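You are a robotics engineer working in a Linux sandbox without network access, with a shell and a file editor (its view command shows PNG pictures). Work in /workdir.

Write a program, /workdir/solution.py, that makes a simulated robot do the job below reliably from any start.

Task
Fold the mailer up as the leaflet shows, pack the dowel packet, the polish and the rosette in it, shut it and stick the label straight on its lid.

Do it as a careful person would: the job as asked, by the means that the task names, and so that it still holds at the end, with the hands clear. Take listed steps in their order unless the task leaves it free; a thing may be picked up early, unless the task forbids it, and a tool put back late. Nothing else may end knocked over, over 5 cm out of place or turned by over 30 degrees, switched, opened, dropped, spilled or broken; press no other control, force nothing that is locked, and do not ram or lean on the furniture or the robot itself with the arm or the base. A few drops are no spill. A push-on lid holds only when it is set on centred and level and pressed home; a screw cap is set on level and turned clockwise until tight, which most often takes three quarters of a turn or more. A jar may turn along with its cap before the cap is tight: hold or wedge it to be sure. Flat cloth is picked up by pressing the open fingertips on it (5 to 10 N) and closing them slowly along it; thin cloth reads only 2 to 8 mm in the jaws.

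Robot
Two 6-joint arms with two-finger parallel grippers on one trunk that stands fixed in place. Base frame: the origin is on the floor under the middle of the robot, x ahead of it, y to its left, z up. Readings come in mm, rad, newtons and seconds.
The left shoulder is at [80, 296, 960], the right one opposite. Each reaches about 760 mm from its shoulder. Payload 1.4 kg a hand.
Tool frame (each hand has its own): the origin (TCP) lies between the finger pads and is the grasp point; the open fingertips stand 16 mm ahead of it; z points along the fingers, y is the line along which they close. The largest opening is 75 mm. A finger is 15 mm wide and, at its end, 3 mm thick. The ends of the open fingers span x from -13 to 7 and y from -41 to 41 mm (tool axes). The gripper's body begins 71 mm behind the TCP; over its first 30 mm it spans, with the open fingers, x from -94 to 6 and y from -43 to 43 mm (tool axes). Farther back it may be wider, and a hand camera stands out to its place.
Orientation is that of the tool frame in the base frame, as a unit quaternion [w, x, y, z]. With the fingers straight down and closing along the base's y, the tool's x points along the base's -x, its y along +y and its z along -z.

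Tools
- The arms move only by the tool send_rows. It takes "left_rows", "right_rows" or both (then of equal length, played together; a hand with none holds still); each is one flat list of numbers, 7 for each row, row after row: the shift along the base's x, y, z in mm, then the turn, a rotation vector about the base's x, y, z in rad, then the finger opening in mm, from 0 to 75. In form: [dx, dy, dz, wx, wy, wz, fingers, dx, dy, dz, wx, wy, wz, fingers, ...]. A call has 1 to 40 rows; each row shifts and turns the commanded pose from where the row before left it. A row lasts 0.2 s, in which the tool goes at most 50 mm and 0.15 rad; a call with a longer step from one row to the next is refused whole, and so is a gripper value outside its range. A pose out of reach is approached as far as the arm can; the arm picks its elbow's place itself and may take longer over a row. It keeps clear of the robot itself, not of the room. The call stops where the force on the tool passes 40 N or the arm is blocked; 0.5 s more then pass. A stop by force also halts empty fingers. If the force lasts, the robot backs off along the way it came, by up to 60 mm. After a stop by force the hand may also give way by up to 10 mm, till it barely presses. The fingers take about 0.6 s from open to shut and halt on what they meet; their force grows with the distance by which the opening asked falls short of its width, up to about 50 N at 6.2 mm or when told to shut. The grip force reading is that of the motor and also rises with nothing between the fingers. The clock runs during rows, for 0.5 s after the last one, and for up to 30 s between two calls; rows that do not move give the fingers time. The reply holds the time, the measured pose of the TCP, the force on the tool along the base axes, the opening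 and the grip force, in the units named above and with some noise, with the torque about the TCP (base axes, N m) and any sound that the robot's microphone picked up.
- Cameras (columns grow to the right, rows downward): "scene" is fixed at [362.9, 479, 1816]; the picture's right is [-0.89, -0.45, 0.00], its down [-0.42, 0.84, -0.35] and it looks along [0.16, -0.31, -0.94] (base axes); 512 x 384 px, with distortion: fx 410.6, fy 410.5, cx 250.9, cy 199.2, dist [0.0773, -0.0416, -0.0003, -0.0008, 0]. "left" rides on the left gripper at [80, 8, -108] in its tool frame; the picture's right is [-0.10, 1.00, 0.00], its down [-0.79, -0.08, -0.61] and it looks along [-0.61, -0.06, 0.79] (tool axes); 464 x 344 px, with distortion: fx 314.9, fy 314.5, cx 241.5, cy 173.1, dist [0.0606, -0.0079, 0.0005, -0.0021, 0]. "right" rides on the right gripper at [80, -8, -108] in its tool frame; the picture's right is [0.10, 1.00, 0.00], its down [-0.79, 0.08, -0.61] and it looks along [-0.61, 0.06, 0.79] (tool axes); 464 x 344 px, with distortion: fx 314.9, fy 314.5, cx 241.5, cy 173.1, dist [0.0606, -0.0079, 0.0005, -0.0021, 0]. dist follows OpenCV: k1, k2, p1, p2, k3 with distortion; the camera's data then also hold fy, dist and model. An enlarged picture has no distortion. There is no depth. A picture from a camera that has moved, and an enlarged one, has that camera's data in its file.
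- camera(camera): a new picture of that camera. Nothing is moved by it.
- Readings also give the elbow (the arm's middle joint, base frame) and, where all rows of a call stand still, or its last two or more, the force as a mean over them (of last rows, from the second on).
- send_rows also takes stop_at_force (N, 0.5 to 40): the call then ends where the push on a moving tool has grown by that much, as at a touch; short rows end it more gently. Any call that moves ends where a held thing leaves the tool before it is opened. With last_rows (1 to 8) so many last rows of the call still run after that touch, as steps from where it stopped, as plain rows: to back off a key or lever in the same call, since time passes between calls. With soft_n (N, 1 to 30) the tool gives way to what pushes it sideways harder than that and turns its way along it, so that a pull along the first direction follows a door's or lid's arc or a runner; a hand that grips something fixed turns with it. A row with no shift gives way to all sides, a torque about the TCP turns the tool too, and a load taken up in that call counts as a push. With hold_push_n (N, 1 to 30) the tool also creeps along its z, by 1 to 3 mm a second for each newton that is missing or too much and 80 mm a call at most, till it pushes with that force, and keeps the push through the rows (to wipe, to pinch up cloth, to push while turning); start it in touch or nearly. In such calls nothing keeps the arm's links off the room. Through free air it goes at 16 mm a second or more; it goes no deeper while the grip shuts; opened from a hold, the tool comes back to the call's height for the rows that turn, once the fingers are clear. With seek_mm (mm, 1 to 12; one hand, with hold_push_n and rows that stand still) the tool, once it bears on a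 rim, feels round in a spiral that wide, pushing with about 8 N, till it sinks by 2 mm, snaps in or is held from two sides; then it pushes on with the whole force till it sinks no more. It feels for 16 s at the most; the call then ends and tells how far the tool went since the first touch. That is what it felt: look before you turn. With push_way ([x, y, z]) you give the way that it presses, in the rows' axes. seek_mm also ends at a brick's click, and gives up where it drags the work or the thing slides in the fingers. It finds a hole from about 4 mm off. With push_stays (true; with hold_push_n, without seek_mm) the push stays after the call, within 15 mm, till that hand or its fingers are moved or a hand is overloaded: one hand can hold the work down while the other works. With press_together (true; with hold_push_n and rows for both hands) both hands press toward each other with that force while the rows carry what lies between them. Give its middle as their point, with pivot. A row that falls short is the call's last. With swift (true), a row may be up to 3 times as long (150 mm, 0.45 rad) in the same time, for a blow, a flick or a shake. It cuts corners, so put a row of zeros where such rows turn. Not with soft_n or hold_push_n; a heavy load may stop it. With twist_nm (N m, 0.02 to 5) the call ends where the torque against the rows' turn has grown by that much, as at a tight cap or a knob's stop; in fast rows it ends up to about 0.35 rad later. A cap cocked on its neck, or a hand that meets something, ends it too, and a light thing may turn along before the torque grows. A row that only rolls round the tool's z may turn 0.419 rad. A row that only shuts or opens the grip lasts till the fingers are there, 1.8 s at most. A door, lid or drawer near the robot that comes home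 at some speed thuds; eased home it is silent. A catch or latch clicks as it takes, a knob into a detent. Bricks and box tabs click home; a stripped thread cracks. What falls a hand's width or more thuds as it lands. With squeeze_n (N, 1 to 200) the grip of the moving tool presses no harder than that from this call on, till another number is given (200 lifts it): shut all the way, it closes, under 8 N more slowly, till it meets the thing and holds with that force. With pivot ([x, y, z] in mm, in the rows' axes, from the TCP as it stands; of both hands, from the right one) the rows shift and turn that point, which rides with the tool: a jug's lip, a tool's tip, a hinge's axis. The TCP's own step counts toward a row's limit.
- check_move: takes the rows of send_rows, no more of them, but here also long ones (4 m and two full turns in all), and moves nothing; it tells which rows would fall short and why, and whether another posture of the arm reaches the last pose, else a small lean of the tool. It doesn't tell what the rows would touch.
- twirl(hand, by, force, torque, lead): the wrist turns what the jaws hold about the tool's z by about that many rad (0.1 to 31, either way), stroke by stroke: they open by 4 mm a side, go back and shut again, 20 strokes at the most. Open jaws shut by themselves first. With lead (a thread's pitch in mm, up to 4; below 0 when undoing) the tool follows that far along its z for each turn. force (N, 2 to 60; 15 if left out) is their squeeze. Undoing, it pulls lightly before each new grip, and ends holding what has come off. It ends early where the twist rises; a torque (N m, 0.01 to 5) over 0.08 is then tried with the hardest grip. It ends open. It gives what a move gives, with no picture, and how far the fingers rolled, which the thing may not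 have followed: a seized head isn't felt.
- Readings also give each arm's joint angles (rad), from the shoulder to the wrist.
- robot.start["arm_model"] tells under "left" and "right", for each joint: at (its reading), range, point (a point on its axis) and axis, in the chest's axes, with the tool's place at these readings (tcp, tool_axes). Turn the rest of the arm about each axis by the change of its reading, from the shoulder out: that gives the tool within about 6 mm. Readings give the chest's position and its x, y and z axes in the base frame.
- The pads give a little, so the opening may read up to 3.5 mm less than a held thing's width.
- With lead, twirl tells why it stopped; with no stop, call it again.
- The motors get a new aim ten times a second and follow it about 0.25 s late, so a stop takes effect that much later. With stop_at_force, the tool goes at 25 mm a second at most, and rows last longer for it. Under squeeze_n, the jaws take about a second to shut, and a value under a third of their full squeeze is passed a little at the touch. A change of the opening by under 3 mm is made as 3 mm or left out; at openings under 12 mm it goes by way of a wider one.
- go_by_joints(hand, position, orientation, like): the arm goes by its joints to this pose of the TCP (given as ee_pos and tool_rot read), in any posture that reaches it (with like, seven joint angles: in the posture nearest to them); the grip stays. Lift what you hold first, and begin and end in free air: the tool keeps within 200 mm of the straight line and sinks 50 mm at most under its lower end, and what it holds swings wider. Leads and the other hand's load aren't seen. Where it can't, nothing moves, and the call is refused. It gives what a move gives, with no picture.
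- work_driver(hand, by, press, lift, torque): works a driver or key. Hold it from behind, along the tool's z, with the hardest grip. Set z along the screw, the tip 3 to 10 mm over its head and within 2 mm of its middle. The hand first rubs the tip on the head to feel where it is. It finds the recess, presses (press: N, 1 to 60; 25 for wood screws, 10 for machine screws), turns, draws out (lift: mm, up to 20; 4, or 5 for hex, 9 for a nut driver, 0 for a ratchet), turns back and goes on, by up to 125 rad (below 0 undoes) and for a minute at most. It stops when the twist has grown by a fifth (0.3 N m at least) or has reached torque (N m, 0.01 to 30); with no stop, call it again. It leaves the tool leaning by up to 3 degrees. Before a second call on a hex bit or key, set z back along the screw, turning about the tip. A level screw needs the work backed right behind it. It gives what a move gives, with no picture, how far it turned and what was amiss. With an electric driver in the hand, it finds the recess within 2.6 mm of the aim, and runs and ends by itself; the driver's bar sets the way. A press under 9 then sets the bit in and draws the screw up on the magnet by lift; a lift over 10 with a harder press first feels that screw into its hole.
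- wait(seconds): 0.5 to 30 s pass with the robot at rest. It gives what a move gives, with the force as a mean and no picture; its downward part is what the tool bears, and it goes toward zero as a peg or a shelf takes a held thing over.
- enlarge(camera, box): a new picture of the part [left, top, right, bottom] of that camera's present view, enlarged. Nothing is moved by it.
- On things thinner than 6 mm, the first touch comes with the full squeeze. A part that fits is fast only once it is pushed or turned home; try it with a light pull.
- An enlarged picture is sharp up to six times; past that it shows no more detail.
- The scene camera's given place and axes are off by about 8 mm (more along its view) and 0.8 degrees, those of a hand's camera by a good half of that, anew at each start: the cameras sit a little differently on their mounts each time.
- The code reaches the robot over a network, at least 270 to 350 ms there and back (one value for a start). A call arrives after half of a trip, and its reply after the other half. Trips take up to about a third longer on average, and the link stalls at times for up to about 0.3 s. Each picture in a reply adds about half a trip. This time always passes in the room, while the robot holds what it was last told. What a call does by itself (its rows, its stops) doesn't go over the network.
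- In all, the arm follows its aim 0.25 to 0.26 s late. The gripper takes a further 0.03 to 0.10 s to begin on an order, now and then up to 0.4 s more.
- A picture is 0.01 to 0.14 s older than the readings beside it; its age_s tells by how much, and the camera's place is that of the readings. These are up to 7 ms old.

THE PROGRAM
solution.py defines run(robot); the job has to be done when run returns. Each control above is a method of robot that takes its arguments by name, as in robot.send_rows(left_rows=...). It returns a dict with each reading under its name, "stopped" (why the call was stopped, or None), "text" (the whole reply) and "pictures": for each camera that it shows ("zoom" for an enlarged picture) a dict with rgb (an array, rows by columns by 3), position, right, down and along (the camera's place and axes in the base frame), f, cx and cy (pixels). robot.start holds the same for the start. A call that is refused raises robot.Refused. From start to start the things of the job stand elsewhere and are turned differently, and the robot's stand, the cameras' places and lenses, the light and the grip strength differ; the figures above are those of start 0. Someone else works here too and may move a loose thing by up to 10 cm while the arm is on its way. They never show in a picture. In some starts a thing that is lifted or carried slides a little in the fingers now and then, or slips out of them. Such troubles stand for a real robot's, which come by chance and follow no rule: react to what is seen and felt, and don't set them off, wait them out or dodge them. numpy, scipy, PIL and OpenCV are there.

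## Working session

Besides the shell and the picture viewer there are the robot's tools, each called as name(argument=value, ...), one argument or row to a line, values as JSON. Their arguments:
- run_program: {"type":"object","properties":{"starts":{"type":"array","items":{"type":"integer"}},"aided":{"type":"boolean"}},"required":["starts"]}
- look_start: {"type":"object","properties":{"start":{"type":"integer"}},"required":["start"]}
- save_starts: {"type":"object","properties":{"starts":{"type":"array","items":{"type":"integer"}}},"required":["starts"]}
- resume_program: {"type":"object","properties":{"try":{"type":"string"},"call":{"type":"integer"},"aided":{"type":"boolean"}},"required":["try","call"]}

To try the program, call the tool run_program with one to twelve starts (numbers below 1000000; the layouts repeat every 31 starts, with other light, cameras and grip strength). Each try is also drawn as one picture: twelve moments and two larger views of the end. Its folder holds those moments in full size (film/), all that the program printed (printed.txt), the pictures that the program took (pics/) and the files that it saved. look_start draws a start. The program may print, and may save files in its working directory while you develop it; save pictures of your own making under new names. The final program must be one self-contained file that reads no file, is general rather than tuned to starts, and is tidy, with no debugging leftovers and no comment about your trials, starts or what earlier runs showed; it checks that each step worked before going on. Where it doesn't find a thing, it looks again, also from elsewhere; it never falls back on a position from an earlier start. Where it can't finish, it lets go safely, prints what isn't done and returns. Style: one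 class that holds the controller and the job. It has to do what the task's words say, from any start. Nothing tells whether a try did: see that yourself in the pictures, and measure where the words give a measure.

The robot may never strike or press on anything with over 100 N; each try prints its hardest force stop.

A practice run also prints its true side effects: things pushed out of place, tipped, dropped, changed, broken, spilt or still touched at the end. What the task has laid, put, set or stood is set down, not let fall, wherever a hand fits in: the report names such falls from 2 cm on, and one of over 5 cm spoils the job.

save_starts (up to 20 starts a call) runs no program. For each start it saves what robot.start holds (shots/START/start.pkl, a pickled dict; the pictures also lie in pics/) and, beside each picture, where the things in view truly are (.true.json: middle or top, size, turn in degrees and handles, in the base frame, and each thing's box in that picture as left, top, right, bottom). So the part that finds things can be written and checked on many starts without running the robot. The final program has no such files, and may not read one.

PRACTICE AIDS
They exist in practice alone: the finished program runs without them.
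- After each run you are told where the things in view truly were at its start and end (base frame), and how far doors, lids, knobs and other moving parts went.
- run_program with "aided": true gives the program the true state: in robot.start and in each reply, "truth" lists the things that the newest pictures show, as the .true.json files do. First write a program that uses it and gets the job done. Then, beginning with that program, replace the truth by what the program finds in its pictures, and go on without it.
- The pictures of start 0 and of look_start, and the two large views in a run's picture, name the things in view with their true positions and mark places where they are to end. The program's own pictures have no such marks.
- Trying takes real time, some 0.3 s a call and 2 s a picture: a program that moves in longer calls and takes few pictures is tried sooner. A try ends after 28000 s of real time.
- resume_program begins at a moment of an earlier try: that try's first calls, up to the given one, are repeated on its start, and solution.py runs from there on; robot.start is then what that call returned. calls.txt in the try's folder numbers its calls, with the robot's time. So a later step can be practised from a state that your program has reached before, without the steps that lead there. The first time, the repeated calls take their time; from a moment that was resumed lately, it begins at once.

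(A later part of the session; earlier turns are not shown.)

```bash
cd /workdir/dev; cat src/20_arm.py; cat wrap.py
```

```text
class MailerJob:
    """The controller of both arms, and the job."""

    def __init__(self, robot):
        self.robot = robot
        self.now = robot.start
        self.lens = robot.start["pictures"]
        self.rng = np.random.default_rng(0)
        self.chain, self.mount, self.fix, self.apex = {}, {}, {}, {}
        self.aim, self.command, self.friction, self.doubt, self.way, self.grip = {}, {}, {}, {}, {}, {}
        self.scene_fix, self.corrected = np.zeros(6), {hand: 0 * Z for hand in SIDES}
        self.sightings, self.away = [], list(SIDES)
        self.place, self.angles = None, dict.fromkeys(NAMES[1:], 0.0)
        self.best, self.tries, self.clicks = dict(self.angles), Counter(), 0
        self.edge, self.end, self.clutter, self.things = 0.0, -1000.0, np.zeros((0, 3)), {}
        self.label, self.feeder, self.packed, self.carried = None, np.zeros((0, 3)), {}, {}
        self.map_room()
        for hand in SIDES:
            self.chain[hand] = self.read_chain(robot.start["arm_model"][hand])
            self.fix[hand] = np.zeros(len(ARM_ERRORS))
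            self.chain[hand]["zero"] += self.chain[hand]["at"] - self.solve(hand, *self.true_pose(
                hand, self.chain[hand]["at"])[:2])[0]
            self.fix[hand] = ARM_USUAL.copy()
            self.aim[hand], self.command[hand] = self.joints(hand), self.joints(hand)
            self.friction[hand], self.doubt[hand], self.way[hand] = FRICTION.copy(), np.diag(DOUBT ** 2), np.zeros(6)
            self.grip[hand] = 75.0
            p, R = self.forward(hand, self.aim[hand])[:2]
            self.mount[hand] = R.T @ (self.lens[hand]["position"] - p), R.T @ camera_axes(self.lens[hand])

    # ---------------------------------------------------------------- kinematics

    def read_chain(self, model):
        lift = vec(*self.now["chest position"]).round(-1)
        axes, points = unit(np.array(model["axis"], float)[JOINTS]), np.array(model["point"])[JOINTS] + lift
        u, _, vt = np.linalg.svd(np.array(model["tool_axes"], float).T)
        tcp, wrist = np.array(model["tcp"]) + lift, points[4] + axes[4] * dot(points[5] - points[4], axes[4])
        foot = vec(*points[0, :2], points[1, 2])
        return dict(at=np.array(model["at"])[JOINTS], range=np.array(model["range"])[JOINTS], point=points, axis=axes,
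                    tcp=tcp, R=u @ vt, foot=foot, hand=(tcp - wrist) @ u @ vt + TIP, zero=np.zeros(6),
                    sign=np.where([1, 0, 0, 0, 1, 1], -np.sign(axes[0, 2]), 1),
                    bones=np.linalg.norm(np.diff([foot, *points[1:4], wrist], axis=0), axis=1))

    def forward(self, hand, q):
        """TCP pose by the motors' model, with the joints' points and axes."""
        c = self.chain[hand]
        R, t, points, axes = np.eye(3), np.zeros(3), [], []
        for point, axis, angle in zip(c["point"], c["axis"], q - c["at"]):
            points.append(R @ point + t)
            axes.append(R @ axis)
            R = R @ exp(axis * angle)
            t = points[-1] - R @ point
        return R @ c["tcp"] + t, R @ c["R"], np.array(points), np.array(axes)

    def true_pose(self, hand, q, fix=None):
        """Fingertip pose with the calibration applied, and its Jacobian."""
        fix = self.fix[hand] if fix is None else fix
        p, R, points, axes = self.forward(hand, q + fix[:6])
        sag = fix[18:21] * levers(p, R, points, axes) / 100
        move = sag @ cross(axes[1:4], p - points[1:4]) + fix[21:25] @ unit(np.diff(points[:5], axis=0))
        tilt = exp(fix[9:12])
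        R = tilt @ exp(sag @ axes[1:4]) @ R
        tip = tilt @ (p + move - MIDDLE) + MIDDLE + fix[6:9] + R @ TIP
        return tip, R, np.vstack([cross(axes, p + R @ TIP - points).T, axes.T])

    def solve(self, hand, tips, Rs):
        """Rough joint angles for many poses at once, and how far they keep from the joints' limits."""
        c, fix = self.chain[hand], self.fix[hand]
        tilt, (offset, upper, fore, knuckle) = exp(fix[9:12]), c["bones"] + fix[21:25]
        Rs = tilt.T @ Rs
        w = (tips - MIDDLE - fix[6:9]) @ tilt + MIDDLE - Rs @ c["hand"] - c["foot"]
        out = unit(w * [1, 1, 0])
        side, z = cross(Z, out), Rs[..., 2]
        pitch = np.arctan2(dot(z, out), z[..., 2]) % (2 * np.pi)
        r, h = dot(w, out) - offset - knuckle * np.sin(pitch), w[..., 2] - knuckle * np.cos(pitch)
        bend = np.arccos(np.clip((r * r + h * h - upper ** 2 - fore ** 2) / (2 * upper * fore), -1, 1))
        lean = np.arctan2(r, h) - np.arctan2(fore * np.sin(bend), upper + fore * np.cos(bend))
        q = np.stack([-np.arctan2(out[..., 1], out[..., 0]), lean, bend, pitch - lean - bend,
                      np.arcsin(np.clip(dot(z, side), -1, 1)),
                      np.arctan2(-dot(Rs[..., 0], side), dot(Rs[..., 1], side))], -1)
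        q = q * c["sign"] + c["zero"] - fix[:6]
        low, high = c["range"].T
        return q, np.minimum(np.minimum(q - low, high - q).min(-1), bend - 0.3)

    def balls(self, hand, q, opening):
        """Centres of the balls that cover an arm, for many joint angles at once."""
        c, fix = self.chain[hand], self.fix[hand]
        a = np.moveaxis((q + fix[:6] - c["zero"]) * c["sign"], -1, 0)[..., None]
        out = X * np.cos(a[0]) - Y * np.sin(a[0])
        side = cross(Z, out)
        bones = c["bones"] + fix[21:25]
        points = [c["foot"] + bones[0] * out]
        for length, pitch in zip(bones[1:], np.cumsum(a[1:4], 0)):
            along = out * np.sin(pitch) + Z * np.cos(pitch)
            points.append(points[-1] + length * along)
        z, y = along * np.cos(a[4]) + side * np.sin(a[4]), side * np.cos(a[4]) - along * np.sin(a[4])
        y = y * np.cos(a[5]) + cross(y, z) * np.sin(a[5])
        local = HAND[:, :3] + c["hand"] + np.multiply.outer(opening, HAND[:, 3])[..., None] * Y / 2
        links = [points[i] + u * (points[i + 1] - points[i]) + off * cross(along, side) for i, u, off, _ in ARM]
        centres = np.concatenate([points[3][..., None, :] + local @ np.stack([cross(y, z), y, z], -2),
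                                  np.stack(links, -2)], -2)
        return (centres - MIDDLE) @ exp(fix[9:12]).T + MIDDLE + fix[6:9]

    def inverse(self, hand, tip, R, q=None):
        """Joint angles for a true fingertip pose."""
        weight = vec(1, 1, 1, 120, 120, 120)
        low, high = self.chain[hand]["range"].T + [[0.03], [-0.03]]
        low[2] += 0.25
        q = np.clip(self.solve(hand, tip, R)[0] if q is None else q, low, high)
        for _ in range(30):
            p1, R1, J = self.true_pose(hand, q)
            e = np.r_[tip - p1, log(R @ R1.T)] * weight
            if np.linalg.norm(e) < 0.05:
                break
            J = J * weight[:, None]
            step = np.linalg.solve(J.T @ J + 10 * np.eye(6), J.T @ e)
            q = np.clip(q + step * min(1.0, 0.4 / np.abs(step).max()), low, high)
        if np.linalg.norm(e) > 5:
            raise Failure(f"the {hand} hand cannot reach {np.round(tip)}")
        return q

    def joints(self, hand):
        """The motors' angles, steadied with the reading of the TCP."""
        q = np.array(self.now[hand + "_joint angles"], float)[JOINTS]
        p, _, points, axes = self.forward(hand, q)
        J = cross(axes, p - points).T
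        return q + J.T @ np.linalg.solve(J @ J.T + 200 ** 2 * np.eye(3), self.now[hand + "_ee_pos"] - p)

    def links(self, hand):
        return self.joints(hand) - PLAY * self.way[hand]

    def pose(self, hand):
        return self.true_pose(hand, self.links(hand))[:2]

    def goal(self, hand):
        return self.true_pose(hand, self.aim[hand])[:2]

    def width(self, hand):
        return self.now[hand + "_gripper_width"]

    # ---------------------------------------------------------------- motion

    def call(self, name, **args):
        try:
            reply = getattr(self.robot, name)(**args)
        except self.robot.Refused as refusal:
            self.aim = {hand: self.links(hand) for hand in SIDES}
            raise Failure(f"the robot refused a call ({refusal})") from None
        if "left_ee_pos" in reply:
            self.now = reply
            self.clicks += "click" in reply["text"]
        return reply

    def play(self, hand, plan, **options):
        """Send a list of (commanded joint angles, opening); tells whether the hand got to its end."""
        for first in range(0, len(plan), 40):
            commands, openings = zip((self.command[hand], None), *plan[first:first + 40])
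            poses = [self.forward(hand, command)[:2] for command in commands]
            rows = [float(value) for (p0, R0), (p1, R1), opening in zip(poses, poses[1:], openings[1:])
                    for value in (*(p1 - p0), *log(R1 @ R0.T), opening)]
            reply = self.call("send_rows", **{hand + "_rows": rows}, **options)
            self.command[hand], self.grip[hand] = commands[-1], openings[-1]
            if reply["stopped"]:
                # A stop makes both arms slack, so one that was pressing has to press again.
                other = OTHER[hand]
                command, aim = self.command[other], self.aim[other]
                self.resync(hand)
                self.resync(other)
                if np.abs(command - aim).max() > 0.07:
                    self.aim[other] = aim
                    self.play(other, [(q, self.grip[other]) for q in np.linspace(self.command[other], command, 10)[1:]])
                return False
            if short := re.search(r"out of reach.*?row (\d+).*?short by ([\d.]+) mm", reply["text"]):
                row = int(short[1])
                share = min(float(short[2]) / (np.linalg.norm(poses[row][0] - poses[row - 1][0]) + 0.1), 1)
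                self.resync(hand)
                self.command[hand] = commands[row] + (commands[row - 1] - commands[row]) * share
                return False
        return True

    def resync(self, hand):
        self.command[hand], self.aim[hand] = self.joints(hand), self.links(hand)
        self.doubt[hand][:6, :6] += np.diag((4 * DOUBT[:6]) ** 2)

    def burden(self, hand, q):
        """How the joints' friction scales with the weight that they bear in a posture."""
        return np.r_[1, (0.05, 0.6, 0.85) + np.abs(levers(*self.forward(hand, q))) / (400, 700, 330), 1, 1]

    def track(self, hand, path):
        """Commands that take the joints along (angles, opening, force), ahead of their friction, and ease out."""
        plan, last, at = [], self.command[hand], self.links(hand)
        lead = np.clip((last - at) / (self.friction[hand] * self.burden(hand, at) + PLAY), -1, 1)
        for q, grip, force in path:
            friction, moves = self.friction[hand] * self.burden(hand, q), np.abs(q - at) > DEADBAND
            self.way[hand] = np.where(moves, np.sign(q - at), self.way[hand])
            lead, at = np.where(moves, self.way[hand], lead), np.where(moves, q, at)
            steps = [at + lead * (friction + PLAY)]
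            if force is not None:
                give = self.true_pose(hand, q)[2][:3].T @ force / STIFFNESS
                ahead = np.where(np.abs(q - self.aim[hand]) > 4e-4, lead, np.tanh(give / 0.005))
                steps = [q + give + ahead * (friction + PLAY)]
            if not plan and np.abs(steps[0] - q + self.aim[hand] - last).max() > 0.01:
                steps.insert(0, steps[0] - q + self.aim[hand])
            for step in steps:
                (p0, R0), (p1, R1) = self.forward(hand, last)[:2], self.forward(hand, step)[:2]
                n = int(max(np.linalg.norm(p1 - p0) / 46, np.linalg.norm(log(R1 @ R0.T)) / 0.135)) + 1
                plan += [(last + (step - last) * (i + 1) / n, grip) for i in range(n)]
                last = step
            self.aim[hand] = q
        before = plan[-2][0] if len(plan) > 1 else self.command[hand]
        return plan[:-1] + [(before + share * (last - before), plan[-1][1]) for share in (0.55, 0.85, 1, 1)]

    def learn_friction(self, hand, before, most=np.inf):
        """After a move through free air, the joints' lags show their friction and where the command truly stands.

        If the hand ends more than so many mm off its goal, it is the command that is in doubt."""
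        if np.linalg.norm(self.pose(hand)[0] - self.goal(hand)[0]) > most:
            self.doubt[hand][:6, :6] += np.diag((10 * DOUBT[:6]) ** 2)
        q, way = self.joints(hand), self.way[hand]
        burden, inverse = way * self.burden(hand, q), np.linalg.inv(self.true_pose(hand, q)[2])
        surplus = self.command[hand] - q - burden * self.friction[hand]
        k = (np.abs(q - before) > 0.002) | (way * surplus > 0)
        H, P = np.c_[inverse, np.diag(burden)][k], self.doubt[hand] + np.diag(DRIFT ** 2)
        noise = inverse[k] * (DOUBT[:6] / 3) ** 2 @ inverse[k].T + 0.0025 ** 2 * np.eye(k.sum())
        gain = P @ H.T @ np.linalg.inv(H @ P @ H.T + noise)
        change = gain @ surplus[k]
        self.command[hand], self.doubt[hand] = self.command[hand] - inverse @ change[:6], P - gain @ H @ P
        self.friction[hand] = np.clip(self.friction[hand] + change[6:], 0.4 * FRICTION, 2 * FRICTION)

    def trace(self, hand, stops, step):
        """Joint path along straight lines through stops of (tip, axes, opening, force); None keeps a value."""
        q, grip, path = self.aim[hand], self.grip[hand], []
        p0, R0 = self.goal(hand)
        for stop in stops:
            p1, R1, opening, force = (*stop, None, None, None)[:4]
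            p1, R1 = p0 if p1 is None else p1, R0 if R1 is None else R1
            start, grip = grip, grip if opening is None else float(opening)
            spin = log(R1 @ R0.T)
            n = int(max(np.linalg.norm(p1 - p0) / step, np.linalg.norm(spin) / min(0.12, step / 100),
                        abs(grip - start) / (2 * step))) + 1
            for u in (np.arange(n) + 1) / n:
                q = self.inverse(hand, p0 + (p1 - p0) * u, exp(spin * u) @ R0, q)
                path.append((q, start + (grip - start) * u, force))
            p0, R0 = p1, R1
        return path

    def move(self, hand, *stops, step=15.0, exact=None, rest=0, **options):
        """Go through some stops; tells whether nothing stopped the hand."""
        before, error, plan = self.joints(hand), self.error(hand), self.track(hand, self.trace(hand, stops, step))
        free = self.play(hand, plan + plan[-1:] * (1 if exact else rest), **options)
        return free and (not exact or self.error(hand) < error + 11 and self.settle(hand, before, exact))

    def error(self, hand):
        (p, R), (goal, axes) = self.pose(hand), self.goal(hand)
        return np.linalg.norm(np.r_[p - goal, 50 * log(R @ axes.T)])

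    def settle(self, hand, before, exact):
        """Correct a move till the tips are within so many mm of their goal; if they are held up, take that back."""
        friction, doubt, shift = self.friction[hand], self.doubt[hand].copy(), 0
        for again in (True, True, True, False):
            command = self.command[hand]
            self.learn_friction(hand, before)
            before, shift = self.joints(hand), shift + command - self.command[hand]
            if self.error(hand) < (exact if again else exact + 3):
                return True
            if not again:
                self.friction[hand], self.doubt[hand], self.command[hand] = friction, doubt, self.command[hand] + shift
            if not self.play(hand, self.track(hand, [(self.aim[hand], self.grip[hand], None)])):
                break
        self.note("NOT SETTLED", hand, self.error(hand))
        return False

    def map_room(self, without=None):
        """Work out how far each place over the table is from all that stands on it, but for the mailer."""
        groups = [thing["points"] for name, thing in self.things.items() if name != without]
        index = np.round((np.concatenate([self.clutter, self.feeder, *groups]) - GRID[0, 0]) / (2 * CELL)).astype(int)
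        free = np.ones((*GRID[::2, ::2].shape[:2], 64), bool)
        free[tuple(index[((index >= 0) & (index < free.shape)).all(1)].T)] = free[-1, -1, -1] = False
        self.room = 2 * CELL * distance_transform_edt(free).astype(np.float32) - 2

    def clearance(self, points):
        """How far points are from the robot's stand and from the things on the table."""
        x, y, z = np.moveaxis(points, -1, 0)
        plate = np.hypot(np.maximum(x - 182, 0), np.maximum(z - 865, 0))
        feet = np.hypot(np.maximum(np.hypot(x - 60, np.abs(y) - 300) - 76, 0), np.maximum(z - 985, 0))
        index = np.moveaxis(points - GRID[0, 0], -1, 0) / (2 * CELL)
        return np.min([plate, feet, map_coordinates(self.room, index, order=1, mode="nearest")], 0)

    def gaps(self, balls, card=None, place=None, other=None, touch=0.0):
        """Each ball's distance from the table, the card, the robot's body, the other things and the other arm."""
        gap = np.hypot(np.maximum(balls[..., 2] - TABLE, 0), np.maximum(self.edge - balls[..., 0], 0))
        if card is not None:
            M, origin = box_frame(place)
            gap = np.minimum(gap, card.query((balls - origin) @ M, distance_upper_bound=100)[0] - CARD / 2)
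        gap += touch
        gap[..., :UPPER_ARM] = np.minimum(gap[..., :UPPER_ARM], self.clearance(balls[..., :UPPER_ARM, :]))
        if other is not None:
            gap = np.minimum(gap, (cdist(balls.reshape(-1, 3), other) - RADII).min(1).reshape(gap.shape))
        return gap - RADII

    def surroundings(self, hand):
        other = self.balls(OTHER[hand], self.links(OTHER[hand]), self.width(OTHER[hand]))
        card = None if self.place is None else cKDTree(card_points(self.angles))
        return card, self.place, other

    def free_route(self, hand, goal, opening, load, wanted):
        """Postures that lead to a goal round whatever is in the way: two trees grow toward each other."""
        start, around = self.aim[hand], self.surroundings(hand)
        low, high = self.chain[hand]["range"].T + [[0.1], [-0.1]]
        low[2] += 0.45

        def spare(q):
            return self.gaps(self.balls(hand, q, opening), *around) - load * (np.arange(len(RADII)) < 2)

        def advance(a, b):
            q = line(a, b, 0.035)
            needs = [np.minimum(gap + 40 * np.abs(q - end).max(1)[:, None], margin) for end, gap in ends]
            blocked = (spare(q) < np.minimum(*needs)).any(1)
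            return np.r_[[a], q][blocked.argmax() * 3 // 4] if blocked.any() else b

        def backed(q, scatter):
            _, R, J = self.true_pose(hand, q)
            shift = self.rng.random(2) @ [Z, -R[:, 2]] + self.rng.normal(0, 0.25, 3)
            return q + scatter * np.clip(np.linalg.solve(J, np.r_[70 * shift, self.rng.normal(0, 0.06, 3)]), -0.6, 0.6)

        ends, trees = [(end, spare(end) - 1.5) for end in (start, goal)], ([[start]], [[goal]])
        for i in range(900):
            margin = np.interp(i, (100, 500), (wanted, 11))
            if i % 4 < 2:
                tree = trees[1 - i % 2]
                target = backed(tree[self.rng.integers(len(tree))][-1], min(i, 1))
            else:
                target = start + (goal - start) * self.rng.random() + self.rng.normal((0, -0.4, 0, 0.25, 0, 0), 0.3)
            target, halves = np.clip(target, low, high), []
            for tree in trees[::1 if i % 2 else -1]:
                route = min(tree, key=lambda route: np.abs(route[-1] - target).sum())
                halves.append(route + [advance(route[-1], target)])
                target = halves[-1][-1]
                if np.abs(target - route[-1]).max() > 0.02:
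                    tree.append(halves[-1])
            if np.array_equal(halves[0][-1], halves[1][-1]):
                route, short = (halves[0] + halves[1][-2::-1])[::1 if i % 2 else -1], [start]
                while len(route) > 1:
                    skip = next((n for n in range(len(route) - 1, 1, -1) if advance(route[0], route[n]) is route[n]), 1)
                    route = route[skip:]
                    short.append(route[0])
                return short
        raise Failure(f"the {hand} arm finds no free way")

    def travel(self, hand, goal, opening=None, load=0.0):
        """Go by the joints through free air; a load reaches that far round the fingertips."""
        opening = self.grip[hand] if opening is None else opening
        for margin in (25, 45, 60):
            route = self.free_route(hand, goal, opening, load, margin)
            self.away = [other for other in self.away if other != hand] + [hand]
            path = [(q, opening, None) for a, b in zip(route, route[1:]) for q in line(a, b, 0.075)]
            plan, before = self.track(hand, path), self.joints(hand)
            empty = self.width(hand) < self.grip[hand] + 3
            if self.play(hand, plan + plan[-1:], **dict(squeeze_n=200) if empty else {}):
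                return self.learn_friction(hand, before, 25)
        raise Failure(f"the {hand} arm met something on its way")

    def go(self, hand, tip, R, opening=None, load=0.0):
        self.travel(hand, self.inverse(hand, tip, R), opening, load)

    def park(self, *hands):
        """Take these hands aside, the one that moved last first."""
        for hand in [hand for hand in self.away[::-1] if hand in hands]:
            out = vec(0.45, -0.9 * SIDES[hand], 0)
            self.go(hand, self.chain[hand]["foot"] + 270 * out, turn(Z, heading(out)) @ DOWN)
            self.away.remove(hand)
            self.fix[hand][6:9] -= self.corrected[hand]
            self.corrected[hand] = 0 * Z

import pickle,json,sys,os,time,traceback,glob,subprocess
from job import *
del run
def fmt(x):
    if isinstance(x,(np.ndarray,float,np.floating)): return np.round(x,1).tolist()
    return x
LOC={'mailer':(0,0),'mailer back wall':(0,78.2),'mailer front wall':(0,-77.8),'mailer lid':(0,154.4)}
for s_,n_ in((1,'right'),(-1,'left')):
    for k_,v_ in{'back ear':(112,76.7),'front ear':(112.2,-76.6),'inner wall':(178.8,0),'outer wall':(120,0),'wall top':(149.8,0),'lid wing':(101,155.4)}.items():LOC[f'mailer {n_} {k_}']=(s_*v_[0],v_[1])
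def truepose(T):
    T=[t for t in T if t['name'] in LOC and t['centre'][2]<743]
    a=np.array([complex(*LOC[t['name']]) for t in T]);b=np.array([complex(*t['centre'][:2]) for t in T])
    z=((b-b.mean())*np.conj(a-a.mean())).sum();z/=abs(z);o=b.mean()-z*a.mean();return vec(o.real,o.imag,np.degrees(np.angle(z)))
STD={'time','chest position','chest axes'}|{h+'_'+k for h in SIDES for k in('ee_pos','tool_rot','wrist_force','moment','gripper_width','grip_force','joint angles','elbow')}
def short(n): return ''.join(w[0] for w in n.split())
def pname(t): return t['name'][7:].replace('lid wing','wing').replace('lid tuck','tuck').replace('tuck flap','tuck')
def upgrade(s):
    for k,v in dict(away=['right','left'],corrected={h:0*Z for h in SIDES},best=dict(s.angles),tries=Counter(),clicks=0,packed={},carried={}).items(): s.__dict__.setdefault(k,v)
class Dev(MailerJob):
    def __init__(s,robot,resume=None):
        f=open('log.txt','w')
        if resume:
            s.__dict__.update(pickle.load(open(glob.glob(f'/workdir/runs/{resume[0]}*/st_{resume[1]}.pkl')[0],'rb')));s.robot=robot
            if s.feeder is None: s.feeder=np.zeros((0,3))
            s.map_room();upgrade(s)
            if 'friction' not in s.__dict__: s.friction={h:FRICTION.copy() for h in SIDES};s.doubt={h:np.diag(DOUBT**2) for h in SIDES}
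        else:
            s.n=0;s.truth={};s.fresh=[];super().__init__(robot);s.upd(robot.start)
        s.f=f;s.keep=True
    def upd(s,r):
        if r.get('truth'): s.fresh=[t['name'] for t in r['truth']]
        for t in r.get('truth') or []: s.truth[t['name']]=t
    def say(s,*a): print(f'[{s.n}]',*map(fmt,a),file=s.f,flush=True)
    note=say
    def mark(s,name=''):
        pickle.dump({k:v for k,v in s.__dict__.items() if k not in('robot','f','room')},open(f'st_{s.n}.pkl','wb'));s.say('MARK',name,'t',s.now['time'])
    def call(s,name,**k):
        if s.now['time']>getattr(s,'cap',1e9): raise TimeoutError('cap')
        before={h:s.joints(h) for h in SIDES};r=super().call(name,**k);s.n+=1;s.upd(r)
        if name=='send_rows' and getattr(s,'verbose',0):
            for h in SIDES:
                if h+'_rows' in k:
                    D=lambda a:' '.join(f'{v:5.2f}' for v in np.degrees(a));q=s.joints(h);M,o=box_frame(s.place)
                    s.say(h[0],len(k[h+'_rows'])//7,'dq',D(q-before[h]),'| lag',D(s.command[h]-q),'| e',D(s.aim[h]-s.links(h)),'| w',D(s.friction[h]),(s.pose(h)[0]-s.goal(h)[0])@M)
        if r.get('stopped'): s.say('STOPPED',r['stopped'])
        for l in r['text'].split('\n'):
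            if name=='send_rows' and l.split(':')[0] not in STD and 'joints allow' not in l and 'mean force' not in l and 'stops so far' not in l and 'stopped in' not in l: s.say('TEXT',l[:300])
        return r
    def force(s,h): return np.array(s.now[h+"_wrist_force"],float)
    def look(s,hand=None,box=None):
        pic=super().look(hand,box)
        if s.keep:
            name=f"p{s.n:04d}{(hand or 's')[0]}"
            cv2.imwrite(name+'.png',pic['rgb'][:,:,::-1])
            d={k:v for k,v in pic.items() if k not in('rgb','warmth','light','hidden')}
            d.update(hidden=cv2.imencode('.png',pic['hidden'])[1],truth={n:s.truth[n] for n in s.fresh},place=s.place,angles=dict(s.angles),poses={h:(*s.pose(h),s.width(h),s.links(h)) for h in SIDES})
            pickle.dump(d,open(name+'.pic','wb'))
        return pic
    def tang(s):
        return ' '.join(short(pname(t))+'='+str(int(t['now'])) for t in s.truth.values() if t.get('now') and t['name'] in s.fresh)
    def take_truth(s):
        for t in s.truth.values():
            if 'now' in t and pname(t) in s.angles and t['name'] in s.fresh: s.angles[pname(t)]=float(t['now'])
    def st(s,h,tag=''):
        p,R=s.pose(h);g,G=s.goal(h);M,o=box_frame(s.place)
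        s.say(tag,h[0],'tipM',(p-o)@M,'err',(p-g)@M,'rerr',np.degrees(np.linalg.norm(log(R@G.T))),'F',s.force(h)@M,'g',s.width(h))
    def tq(s,h,tag=''):
        q=s.joints(h);p,R,pts,ax=s.forward(h,q);J=np.vstack([cross(ax,p-pts).T/1000,ax.T]);t=-J.T@np.r_[s.force(h),s.now[h+'_moment']];lag=s.command[h]-q
        s.say(tag,h[0],'lag',np.degrees(lag),'tq',np.round(t,2).tolist(),'K',(t/lag).round().tolist(),'F',s.force(h))
    def W(s,p,R=None,g=None,F=None):
        M,o=box_frame(s.place)
        return (None if p is None else o+M@vec(*p),None if R is None else M@R,g,None if F is None else M@vec(*F))
    def snap(s,name='',p=(0,0,20),w=420):
        pic=s.zoom(s.W(p)[0],w);t=s.truth.get('mailer inside');s.say(name,s.tang(),'| in',t and (t.get('top'),t['yaw']));return pic
    def closeup(s,h):
        if getattr(s,'peeking',1): s.look(h,(170,110,310,215))
    def where(s,e): return [f.name for f in traceback.extract_tb(e.__traceback__)][1:]
    def go_on(s,first,last=99,cap=1e9,most=9):
        s.cap=s.now['time']+cap;s.most=most
        try:
            for name,step in list(s.steps().items())[first:last]:
                s.persist(step);s.mark('STEP '+name)
            s.park(*SIDES)
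        except Exception: s.say(traceback.format_exc())
    def begin(s,name):
        super().begin(name)
        if name in getattr(s,'stop_before',()): raise TimeoutError('stop before '+name)
        if s.tries[name]>getattr(s,'most',9): raise TimeoutError('tries '+name)
        s.watching=name in getattr(s,'watched',())
    def watch(s):
        if getattr(s,'watching',0): s.peek('')
    def peek(s,tag='peek'):
        if getattr(s,'peeking',1): s.snap(tag,w=520,p=(0,30,30))
    def check(s,*outcomes):
        t=time.process_time();s.inspect(*outcomes);s.say('seen',s.place,' '.join(f'{short(n)}={a:.0f}' for n,a in s.angles.items() if abs(a)>.5),'| true',s.tang(),s.tplace(),round(time.process_time()-t,1))
    def tplace(s):
        t=s.truth.get('mailer inside');m=s.truth.get('mailer');return t and (t.get('top') or t.get('centre'),t['yaw']),m and (m['centre'],m['yaw'])
def loadpic(f):
    d=pickle.load(open(f[:-4]+'.pic','rb'));d['rgb']=cv2.imread(f[:-4]+'.png')[:,:,::-1].copy();d['hidden']=cv2.imdecode(d['hidden'],0)
    rgb=cv2.GaussianBlur(d['rgb'].astype(np.float32),(0,0),.7);d['warmth']=1.25*rgb[...,0]-rgb[...,2];d['light']=100*np.log(rgb.mean(2)+20)
    return d
def loadstate(run,n):
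    s=Dev.__new__(Dev);s.__dict__.update(pickle.load(open(glob.glob(f'/workdir/runs/{run}*/st_{n}.pkl')[0],'rb')));s.f=sys.stdout;upgrade(s);s.map_room();return s
```

```bash
cd /workdir/dev; cat src/45_inspect.py; cat planar/opt3.py; cat /tmp/w2.py; cat /workdir/solution.py
```

```text
    # ---------------------------------------------------------------- inspecting the folds

    def likeness(self, pics, fit):
        """How well a fit explains the pictures' edges and their card-coloured parts."""
        total, frames = (fit["hit"] - 0.5).sum(), panel_frames(fit["angles"])
        for pic, (eye, R) in zip(pics, fit["cameras"]):
            if "card" not in pic:
                uv = np.argwhere(pic["hidden"][::7, ::7] == 0)[:, ::-1] * 7.0
                _, red, yellow = self.tints(pic)
                card = np.clip(np.minimum(red / 0.08, yellow / 0.12), 0, 1)
                pic["card"] = rays(uv, pic) @ pic["R"], sample(card, uv) - 0.5
            total += 0.6 * pic["card"][1][cast(eye, pic["card"][0] @ R.T, frames)[0] >= 0].sum()
        return total

    def match(self, pics, starts, names):
        """The fit that explains the pictures best; where a panel fits badly, its crease is tried at other angles."""
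        def attempt(start, reaches, shift):
            angles, caught = dict(start["angles"]), []
            for side in SIDES:
                angles.update(side_wall(side, angles[f"{side} outer wall"], bend_of(angles, side)))
                if locked(angles, side):
                    angles.update(side_wall(side, 89, 178), **dict.fromkeys(row_and_ears(side), 89))
                    caught += [*row_and_ears(side), f"{side} inner wall"]
            if len(caught) == 8:
                angles.update({"front wall": 89.5, "back wall": 89.5})
                caught += ["front wall", "back wall"]
            hinges = {name: 5 if name in names else 2.5 for name in creases if name not in caught and (
                name in names or max(abs(angles[n]) for n in (name, name.replace("inner wall", "wall top"))) > 3)}
            fit = self.fit_edges(pics, reaches, shift, hinges, {**start, "angles": angles})
            return {**fit, "score": self.likeness(pics, fit)}

        creases = [name for name in NAMES[1:] if not name.endswith("top")]
        best = max((attempt(start, (16, 10, 6, 3, 2), (6, 2)) for start in starts), key=lambda fit: fit["score"])
        for name in creases * 2:
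            own, carried = best["hit"][best["panel"] == NAMES.index(name)], best["hit"][RIDES[name][best["panel"]]]
            if all(hits.sum() >= 0.6 * len(hits) - 1 for hits in (own, carried)) and (len(own) > 5 or name not in names):
                continue
            lever = ((RIM[RIDES[name][OWNER]] - PANELS[name]["hinge"]) @ PANELS[name]["out"]).max()
            angles = np.arange(-12 * name.endswith("ear"), 116, np.clip(1100 / lever, 7, 16))
            if name.endswith("inner wall"):
                angles = np.arange(0, 181, 15) - best["angles"][name.replace("inner wall", "wall top")]
            fits = [attempt({**best, "angles": {**best["angles"], name: a}}, (9, 3), (1, 0.3)) for a in angles]
            fit = attempt(max(fits, key=lambda fit: fit["score"]), (9, 5, 3, 2), (3, 1))
            if fit["score"] > best["score"] + 3:
                best = fit
        return attempt(best, (3, 2), (3, 1))

    def viewpoints(self, names):
        """Hands and postures from which these flaps show their angles well, the best first."""
        M, origin = box_frame(self.place)
        frames, groups = panel_frames(self.angles), {True: [], False: []}
        for name, (R, t) in frames.items():
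            rim = PANELS[name]["rim"][::3] @ R.T + t
            groups[bool(set(PANELS[name]["chain"]) & set(names))].append(np.c_[rim, np.tile(R[:, 2], (len(rim), 1))])
        anchor = np.concatenate(groups[False])
        flaps, found = np.concatenate(groups[True] or [anchor]), []
        liking = (0, 1, 1, 0.3) if names else (0, 0.5, 0.9, 1)
        for hand in sorted(SIDES.keys() - self.carried):
            q, eyes, Rs = self.views(hand, origin + M @ flaps[:, :3].mean(0), 40, (250, 430), 2000)
            eyes, Rs = (eyes - origin) @ M, M.T @ Rs
            sights = flaps[:, :3] - eyes[:, None]
            facing = np.abs(dot(unit(sights), flaps[:, 3:]))
            worth = self.in_view(hand, flaps[:, :3], eyes, Rs) * np.interp(facing, (0.2, 0.4, 0.75, 1), liking)
            worth *= np.interp(np.linalg.norm(sights, axis=-1), (250, 500), (1, 0.4))
            worth *= (0.3 + np.minimum(self.in_view(hand, anchor[:, :3], eyes, Rs).mean(1), 0.7))[:, None]
            for i in np.argsort(-worth.mean(1))[:25]:
                clear = cast(eyes[i], sights[i], frames)[1] > 0.96
                found.append(((worth[i] * clear).mean() - 0.03 * np.abs(q[i] - self.aim[hand]).max(), hand, q[i]))
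        return [view[1:] for view in sorted(found, key=lambda view: -view[0])]

    def inspect(self, *outcomes):
        """Find the mailer's place and folds, from above and if need be with a hand's camera; outcomes are guesses."""
        names, tried = list({name for outcome in outcomes for name in outcome if not name.endswith("top")}), []
        starts = [dict(place=self.place, angles={**self.angles, **outcome}) for outcome in (*outcomes, {})]
        self.park(*SIDES)
        pics = [self.zoom(box_frame(self.place)[1] + 30 * Z, 560)]
        fit = max((self.fit_edges(pics, (16, 10, 6, 3, 2), (8, 3), start=start) for start in starts),
                  key=lambda fit: fit["hit"].sum())
        if fit["hit"].mean() < 0.4:
            found = self.find_blank(self.zoom(box_frame(self.place)[1], 900), np.arange(-48, 49, 4) + self.place[2])
            if found is not None:
                starts += [{**start, "place": found} for start in starts]
                pics = [self.zoom(box_frame(found)[1] + 30 * Z, 560)]
        while True:
            fit = self.match(pics, starts, names)
            doubtful = [name for name in names if fit["spread"].get(name, 0) > 2 + 3 * ("inner" in name)
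                        or (fit["angles"][name] < 25 and "inner" not in name or name == "tuck") and not tried
                        or fit["hit"][RIDES[name][fit["panel"]]].sum() < 0.5 * RIDES[name][fit["panel"]].sum()]
            self.note("match", len(pics), fit["hit"].mean() * 100, fit["score"], doubtful)
            if fit["hit"].mean() > 0.5:
                self.place, self.angles = fit["place"], fit["angles"]
                if not doubtful or len(tried) == 2:
                    return
            if len(tried) == 4 or not self.look_over(doubtful, tried):
                if fit["hit"].mean() > 0.5:
                    return
                raise Failure("the mailer cannot be made out")
            pics.append(self.look(tried[-1][0]))
            starts = [fit] + [{**start, "place": self.place} for start in starts[:len(outcomes) + 1]]

    def look_over(self, names, tried):
        """Take a hand's camera to a view of these flaps that is not among those tried."""
        for hand, q in self.viewpoints(names):
            if not any(hand == other and np.abs(q - done).max() < 0.4 for other, done in tried):
                try:
                    self.park(OTHER[hand])
                    self.travel(hand, q, 75)
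                except Failure:
                    continue
                tried.append((hand, q))
                return True
        return False

    def check_unmoved(self):
        """Fail if the scene camera shows the mailer elsewhere than it is thought to be."""
        fit = self.fit_edges([self.zoom(box_frame(self.place)[1] + 30 * Z, 560)], (9, 6, 3, 2), (4, 1.5))
        self.note("unmoved?", fit["hit"].sum(), len(fit["hit"]), fit["place"] - self.place)
        if len(fit["hit"]) > 30 and (fit["hit"].mean() < 0.35 or np.linalg.norm((fit["place"] - self.place) * [1, 1, 2]) > 8):
            raise Failure("the mailer has been moved")

    def refine(self, hand):
        """Till a hand is parked, correct its calibration by how its own camera sees the mailer."""
        pic = self.look(hand)
        fit = self.fit_edges([pic], (14, 9, 6, 4, 3, 2))
        (eye, R), (M, origin), tip = fit["cameras"][0], box_frame(self.place), self.pose(hand)[0]
        error = origin + M @ (eye + R @ ((tip - pic["at"]) @ pic["R"])) - tip
        self.note("refine", hand, error @ M, fit["hit"].sum(), len(fit["hit"]))
        if fit["hit"].sum() < max(20, 0.4 * len(fit["hit"])) or np.linalg.norm(error) > 9:
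            return self.check_unmoved()
        self.fix[hand][6:9] += error
        self.corrected[hand] += error
from opt import *
# l (offset from its base), t, r, tilt, slack, Fy, Fz
X0=np.array([(0,5,34,-10,11,0,0),(0,14,36,-10,6,-.3,-1.2),(0,12,36,-10,0,-.3,-2.3),(0,92,36,-10,-5,.3,-2.6),(1,110,35,-3,-4,.5,-2.5),(-2,122,35,8,-5,.3,-2),(63,121,35,22,-7,0,-2),(69,115,35,30,-8,0,-2)],float)
def way(x,s,lims,more=0):
    x=x.reshape(8,7,-1);m=[];lim=lims[np.arange(len(s['l']))%len(lims)].T
    seat=np.maximum(40,s['lb']+10)
    for i,(l,t,r,tilt,slack,Fy,Fz) in enumerate(x):
        if i<3: l,t=l*(i>0)+s['lb']+(seat-s['lb'])*(0,.4,.85)[i],t*(i>0)+s['tb']
        elif i<5: l=l+seat
        elif i<6: l=l+(seat+63)/2
        m.append(mark(l,t+more*(i>3),r,np.clip(tilt,*lim),slack,(Fy+1j*Fz)*(i>0)))
    return [{**m[0],'tip':m[0]['tip']+18j}]+m
def sc(n,seed,**k): return scen(n,seed,**{'l0':L0,'t0':(58,72),**k})
if __name__=='__main__':
    L0=eval(sys.argv[2]);LIMS=np.array(eval(sys.argv[3]),float)
    n=80;sig=np.tile([2.5,4,2.5,4,2.5,.35,.35],8)
    def f(X,it):
        s=tile(sc(n,it),len(X));o=simulate(way(np.repeat(X,n,0).T,s,LIMS),s);x=X.reshape(-1,8,7)
        reg=(((np.diff(x[:,:,2:],2,axis=1)/sig[2:7])**2).mean((1,2))*.008+(((X-X0.ravel())/sig)**2).mean(1)*.003+(np.maximum(x[:,:,2]-39,0)**2).sum(1)*.01)
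        return cost(o).reshape(len(X),n).mean(1)+reg
    x=cma(f,X0.ravel(),sig*.8,260,seed=1)
    np.set_printoptions(suppress=True,linewidth=150);print(x.reshape(8,7).round(1));np.save(f'x3_{sys.argv[1]}.npy',x)
    s=sc(600,999);o=simulate(way(x[:,None],s,LIMS),s,show=1);print(summary(o))
    for lim in np.array([(-20,35),(-10,30),(0,25),(-10,15)]): print(lim,summary(simulate(way(x[:,None],s,lim[None]),s,M=300)))
    for k in (dict(l0=(4,25)),dict(l0=(34,44)),dict(err=1.6),dict(W=(.7,.9)),dict(t0=(48,58))):
        s=sc(600,5,**k);print(k,summary(simulate(way(x[:,None],s,LIMS),s,M=300)))
from dry import *
b=Dry(loadstate('076',927),quiet=False)
print({k:round(v) for k,v in b.angles.items()},b.place)
whole(b,5)
import sys; sys.path.insert(0,'/workdir/dev')
from wrap import *
def run(robot):
    b=Dev(robot,('079',939));b.tries.clear();b.now=robot.start
    b.watched=('fold the tuck',);b.stop_before=('shut the lid',)
    b.go_on(5,cap=900,most=3)
```

```bash
cd /workdir/dev; cat planar/opt.py; sed -n 1,140p planar/pw.py; cat dry.py
```

```text
from pw import *
import sys
def cma(f,x0,sig,gens,lam=40,seed=0,show=None):
    g=np.random.default_rng(seed);n=len(x0);mu=lam//2;w=np.log(mu+.5)-np.log(np.arange(1,mu+1));w/=w.sum();me=1/(w@w)
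    cc=(4+me/n)/(n+4+2*me/n);cs=(me+2)/(n+me+5);c1=2/((n+1.3)**2+me);cm=min(1-c1,2*(me-2+1/me)/((n+2)**2+me));ds=1+cs
    m=np.zeros(n);C=np.eye(n);pc=ps=np.zeros(n);st=1.;chi=np.sqrt(n)*(1-1/(4*n))
    for it in range(gens):
        ev,B=np.linalg.eigh(C);d=np.sqrt(ev);z=g.normal(size=(lam,n));y=(z*d)@B.T
        fit=f(x0+sig*(m+st*y),it);k=np.argsort(fit)[:mu];yw=w@y[k];m=m+st*yw
        ps=(1-cs)*ps+np.sqrt(cs*(2-cs)*me)*(B@(w@z[k]));pc=(1-cc)*pc+np.sqrt(cc*(2-cc)*me)*yw
        C=(1-c1-cm)*C+c1*np.outer(pc,pc)+cm*(y[k].T*w)@y[k];st*=np.exp(cs/ds*(np.linalg.norm(ps)/chi-1))
        if it%20==0: print(it,round(np.median(fit),3),round(st,2),flush=True)
    return x0+sig*m
def cost(o):
    mg=np.nan_to_num(o['margin'],nan=-12)
    return np.clip((3-mg)/5,0,1)+np.clip((3-mg)/60,0,1)+1.5*np.clip((o['tm']-122)/12,0,2)+np.clip((o['tip']-3)/10,0,1)+np.abs(o['yb'])/150+np.clip((66-o['l'])/6,0,1)+np.clip((o['l']-78)/15,0,1)
# l,t,r,tilt,slack,Fy,Fz
X0=np.array([(0,0,28,-5,4,0,0),(8,4,30,-5,0,0,-1.5),(38,82,34,0,-3,0,-2.3),(45,100,36,5,-6,0,-2.5),(51,112,36,10,-8,0,-2.5),(57,115,36,15,-8,0,-2.5),(63,115,36,20,-8,0,-2.5),(70,113,34,25,-8,0,-2.5)],float)
def way(x,s,lim):
    x=x.reshape(8,7,-1);m=[]
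    for i,(l,t,r,tilt,slack,Fy,Fz) in enumerate(x):
        if i<2: l,t=l+s['lb'],t+s['tb']
        m.append(mark(l,t,r,np.clip(tilt,*lim),slack,(Fy+1j*Fz)*(i>0)))
    return [{**m[0],'tip':m[0]['tip']+18j}]+m
if __name__=='__main__':
    lim=eval(sys.argv[1]);held=int(sys.argv[2]);n=80
    sig=np.tile([2.5,4,3,5,3,.4,.4],8)
    def f(X,it):
        s=tile(scen(n,it),len(X));o=simulate(way(np.repeat(X,n,0).T,s,lim),s,held=held);x=X.reshape(-1,8,7)
        reg=(((np.diff(x[:,2:],2,axis=1)/sig[:7])**2).mean((1,2))*.01+(((X-X0.ravel())/sig)**2).mean(1)*.004+(np.maximum(x[:,:,2]-40,0)**2).sum(1)*.01)
        return cost(o).reshape(len(X),n).mean(1)+reg
    x=cma(f,X0.ravel(),sig,int(sys.argv[3]))
    np.set_printoptions(suppress=True,linewidth=150);print(x.reshape(8,7).round(1));np.save(f'x_{sys.argv[4]}.npy',x)
    s=scen(600,999);o=simulate(way(x[:,None],s,lim),s,held=held,show=1);print(summary(o))
    print('slow',summary(simulate(way(x[:,None],s,lim),s,held=held,M=500)))
"""planar model of the tuck-in op; vectors are y+iz"""
import numpy as np,time
R=np.radians;D=np.degrees;f4=np.float32;c8=np.complex64
L,T=99.4,47.7;H0=51.6+54.5j
def E(a): return np.exp(1j*R(a))
def scen(n,seed,err=1.,l0=(5,28),t0=(50,70),W=(.9,2.)):
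    g=np.random.default_rng(seed);s={}
    s['l']=g.uniform(*l0,n);s['t']=g.uniform(*t0,n);s['lb']=s['l']+g.normal(0,2.5*err,n);s['tb']=s['t']+g.normal(0,4*err,n)
    s['Pl']=g.uniform(125,205,n);s['Pt']=s['Pl']*.95*g.uniform(.9,1.1,n);s['Cy']=g.uniform(2,6,n);s['Cz']=g.uniform(2,5,n)
    s['cal']=err*(g.normal(0,2.5,n)+1j*g.normal(0,3.2,n));s['rerr']=g.normal(0,1.5*err,n);s['mu']=g.uniform(.5,.8,n);s['mut']=g.uniform(.35,.65,n)
    s['W']=g.uniform(*W,n);s['dF']=.6*(g.normal(0,1,(30,n))+1j*g.normal(0,1,(30,n)));s['dw']=g.normal(0,1,n)
    return s
def tile(s,k): return {a:np.tile(v,k) for a,v in s.items()}
def mom(a,mx,r0,P):
    rest=np.maximum(f4(.655)*(mx-f4(R(15.3))),r0);span=rest*f4(.527)+f4(R(15.3))
    return P*np.clip((a-rest)/span,-1,1)
def simulate(way,s,gain=.7,held=False,show=None,M=170):
    """way: list of dict(tip complex, op, tilt, F complex) of arrays"""
    n=len(s['l']);F_=lambda v:np.asarray(v,f4)+np.zeros(n,f4);C_=lambda v:np.asarray(v,c8)+np.zeros(n,c8)
    lr,tr=F_(R(s['l'])),F_(R(s['t']));lm,tm=lr.copy(),tr.copy()
    Pl,Pt,Cy,Cz,mu,mut,W=(F_(s[k]) for k in('Pl','Pt','Cy','Cz','mu','mut','W'));cal=C_(s['cal'])
    # q: hinge y,z, box angle, lid angle, tuck direction, hand y,z
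    p=C_(way[0]['tip']+cal);q=np.array([F_(51.6),F_(54.5),F_(0),lr,lr+tr,p.real,p.imag]);v=np.zeros_like(q)
    k=f4(4);mob=np.array([.02,.02,.03/65**2,.03/85**2,.04/40**2,.04,.04],f4)[:,None]
    cmd=p.copy();tilt=F_(R(way[0]['tilt']));op=F_(way[0]['op']+s['dw']);extra=np.zeros(n,c8);sl=np.zeros((4,n),f4);last=None
    margin=np.full(n,np.nan,f4);tip=np.zeros(n,f4);rerr=F_(R(s['rerr']));ex=lambda a:np.cos(a)+1j*np.sin(a);r1e=np.zeros(n,f4)
    cr=lambda a,b:a.real*b.imag-a.imag*b.real
    for j,w in enumerate(way[1:]):
        F=w['F']+extra+s['dF'][j];new=C_(w['tip']+cal+Cy*F.real+1j*Cz*F.imag)
        c0,ti0,op0,ti1,op1=cmd,tilt,op,F_(R(w['tilt'])),F_(w['op']+s['dw'])
        for i in range(M):
            if i<=.6*M+1:
                u=f4(min(1,i/(.6*M)));cmd=c0+(new-c0)*u;tilt=ti0+(ti1-ti0)*u;op=op0+(op1-op0)*u;cl=ex(tilt+rerr)
            H=q[0]+1j*q[1];eb,nl,nt=ex(q[2]),ex(q[3]),ex(q[4]);A=H+f4(L)*1j*nl;p=q[5]+1j*q[6];h=op/2*cl
            a=(p-h-A)*nt.conj();b=(p+h-A)*nl.conj()
            n1=k*np.maximum(1.5-a.real,0)*((a.imag>0)&(a.imag<T)&(a.real>-3));n2=k*np.maximum(1.5-b.real,0)*((b.imag<0)&(b.real>-3))
            f0,f1=H+eb*c8(-104.7-54.5j),H+eb*c8(1.5-54.5j)
            m0,m1=k*np.maximum(-f0.imag,0),k*np.maximum(-f1.imag,0)
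            cur=np.array([a.imag,b.imag,f0.real,f1.real])
            if last is not None:
                lim=np.array([mu*n1,mu*n2,mut*m0,mut*m1]);sl=np.clip(sl+k*(cur-last),-lim,lim)
            last=cur
            F1=nt*(-n1+1j*sl[0]);F2=nl*(-n2+1j*sl[1]);G0=-sl[2]+1j*m0;G1=-sl[3]+1j*m1
            c=(A-p)*cl.conj();n3=k*np.maximum(np.abs(c.real)-op/2+1.5,0)*((c.imag>0)&(np.abs(c.real)<op/2+3));F3=-np.sign(c.real)*n3*cl
            l,t=q[3]-q[2],q[4]-q[3];lm,tm=np.maximum(lm,l),np.maximum(tm,t);Ml,Mt=mom(l,lm,lr,Pl),mom(t,tm,tr,Pt)
            Ft=F1+F2+F3;G=Ft+G0+G1-1j*W
            Q=np.array([G.real,G.imag,cr(f0-H,G0)+cr(f1-H,G1)+48*W+Ml,cr(A-H,F1+F3)+cr(p+h-H,F2)-Ml+Mt,cr(p-h-A,F1)-Mt,
                        (cmd.real-q[5])/Cy-Ft.real,(cmd.imag-q[6])/Cz-Ft.imag])
            if held: Q[:3]=0
            v=f4(.8)*v+mob*Q;q=q+v
            if j>=len(way)-5:
                e=(A+f4(T)*1j*nt-H)*eb.conj();hit=np.isnan(margin)&(e.imag<0);margin[hit]=(e.real+100.2)[hit]
        lag=w['tip']+cal-p;e=extra+gain*(lag.real/(Cy+.3)+1j*lag.imag/(Cz+.3));extra=e*np.minimum(1,3/np.abs(e))
        tip=np.maximum(tip,np.abs(D(q[2])))
        if show is not None:
            P=lambda x:'/'.join(f'{v:.0f}' for v in np.percentile(x,[5,50,95]));P1=lambda x:f'{np.median(x):.1f}'
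            print(j+1,'op',P(op),'l',P(D(l)),'t',P(D(t)),'yb',P(q[0]-51.6),'tip',P(D(q[2])),'r1',P(a.imag),'r2',P(-b.imag),'n',P1(n1),P1(n2),'F',P1(Ft.real),P1(Ft.imag),'ff',P1(np.real(w['F'])),P1(np.imag(w['F'])),'lag',P(lag.real),P(lag.imag))
    return dict(margin=margin,tm=D(tm),yb=q[0]-51.6,tip=tip,l=D(l),r1=a.imag)
def summary(o):
    ok=(o['margin']>.5)&(o['l']>64)
    return f"in {ok.mean():.2f} never {np.isnan(o['margin']).mean():.2f} out {(o['margin']<=.5).mean():.2f} tmax {np.percentile(o['tm'],[5,50,90,97]).round()} >128 {(o['tm']>128).mean():.2f} tipped {(o['tip']>6).mean():.2f} yb {np.percentile(o['yb'],[5,95]).round()}"
def mark(l,t,r,tilt,slack=0,F=0):
    A=H0+L*1j*E(l);pad=A+E(l+t)*(1.5+1j*r);cl=E(tilt)
    op=np.minimum((((A-pad)*E(-l)).real+1.5)/(cl*E(-l)).real+slack,73)
    return dict(tip=pad+op/2*cl,op=op,tilt=tilt,F=F)
if __name__=='__main__':
    s=scen(300,0);l0,t0=s['lb'],s['tb']
    m=[mark(l0,t0,24,-5,8),mark(l0+8,t0+4,26,-5,3,-1.5j),mark(36,82,32,0,0,-.5-2.3j),mark(43,100,34,5,0,-2.3j),mark(50,112,35,10,0,-2.3j),mark(57,115,35,15,0,-2.3j),mark(63,115,35,20,0,-2.3j),mark(70,113,33,25,0,-2.3j)]
    m.insert(0,{**m[0],'tip':m[0]['tip']+15j})
    t=time.time();o=simulate(m,s,show=1);print(summary(o),time.time()-t)
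    o=simulate(m,s,M=500);print(summary(o))
    o=simulate(m,s,held=True);print('held',summary(o))
"""kinematic dry run"""
from off import *
class Dry(MailerJob):
    def __init__(s,b,quiet=True):
        s.__dict__.update(b.__dict__);s.__dict__.pop('note',0);s.quiet=quiet;s.rows=0;s.legs=0;s.w={h:0. for h in SIDES};s.lines=[]
    def note(s,*a):
        if not s.quiet: print('   ',*map(fmt,a),flush=True)
    say=note
    def mark(s,a=''):s.marked=a
    def st(s,*a):pass
    def watch(s):pass
    def closeup(s,*a):pass
    def peek(s,*a):pass
    def joints(s,h): return s.aim[h] if h in s.aim else super().joints(h)
    def links(s,h): return s.joints(h)
    def width(s,h): return 13.4 if 16<s.grip[h]<19 else max(s.grip[h],2.)
    def play(s,h,p,**k):
        s.grip[h]=p[-1][1];s.command[h]=p[-1][0];s.rows+=len(p)+5
        return True
    def learn_friction(s,*a):pass
    def look(s,*a):return dict(at=1e3*Z)
    def zoom(s,*a):pass
    def refine(s,*a):pass
    def locate(s,*a):return True
    def look_round(s):pass
    def check_unmoved(s):pass
    def search(s,h,find,near):
        return MailerJob.search(s,h,lambda p:1,near) and s.label
    def find_things(s,p):return {k:{"match":1,**v} for k,v in s.things.items()}
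    def find_label(s,*a):return None
    def held_label(s,*a):return ()
    def label_on_lid(s):s.check();return LABEL_SPOT,0
    def where(s,e): return [f.name for f in traceback.extract_tb(e.__traceback__)][1:]
    def holding(s,*a):return s.grip['right']<1
    truth={}
    def check(s,*a):
        s.park(*SIDES);s.angles={**s.angles,**(a[0] if a else {})}
    def slide(s,*a): s.legs+=1;super().slide(*a)
    def carry_out(s,plan,action):
        s.lines.append(f"{plan['hand'][0]} {plan['score']:.0f}");super().carry_out(plan,action)
def whole(b,first=1,last=99):
    t=time.time()
    try:
        for name,step in list(b.steps().items())[first:last]:
            more=True
            while more:
                legs=b.legs;n=len(b.lines);b.marked=''
                more=step()
                if len(b.lines)>n: print(f'  {short(b.marked)}:{b.lines[-1]}',end='',flush=True)
                elif b.tries['slide']: print(f' @{b.legs-legs}{b.place.round().astype(int).tolist()}',end='',flush=True)
                if b.tries['slide']>3: raise Failure('slides')
            print(f' <{short(name)}>',end='',flush=True)
    except Failure as e: print(' FAIL',e,traceback.format_exc() if not b.quiet else b.where(e),end='')
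    print(f'  | {b.rows*.2:.0f}s cpu {time.time()-t:.0f}')
if __name__=='__main__':
    for a in sys.argv[1:]:
        print(a,end=' ')
        if ':' in a: r,n=a.split(':');whole(Dry(loadstate(r,int(n)),quiet=False))
        else: whole(Dry(world(int(a))))
```

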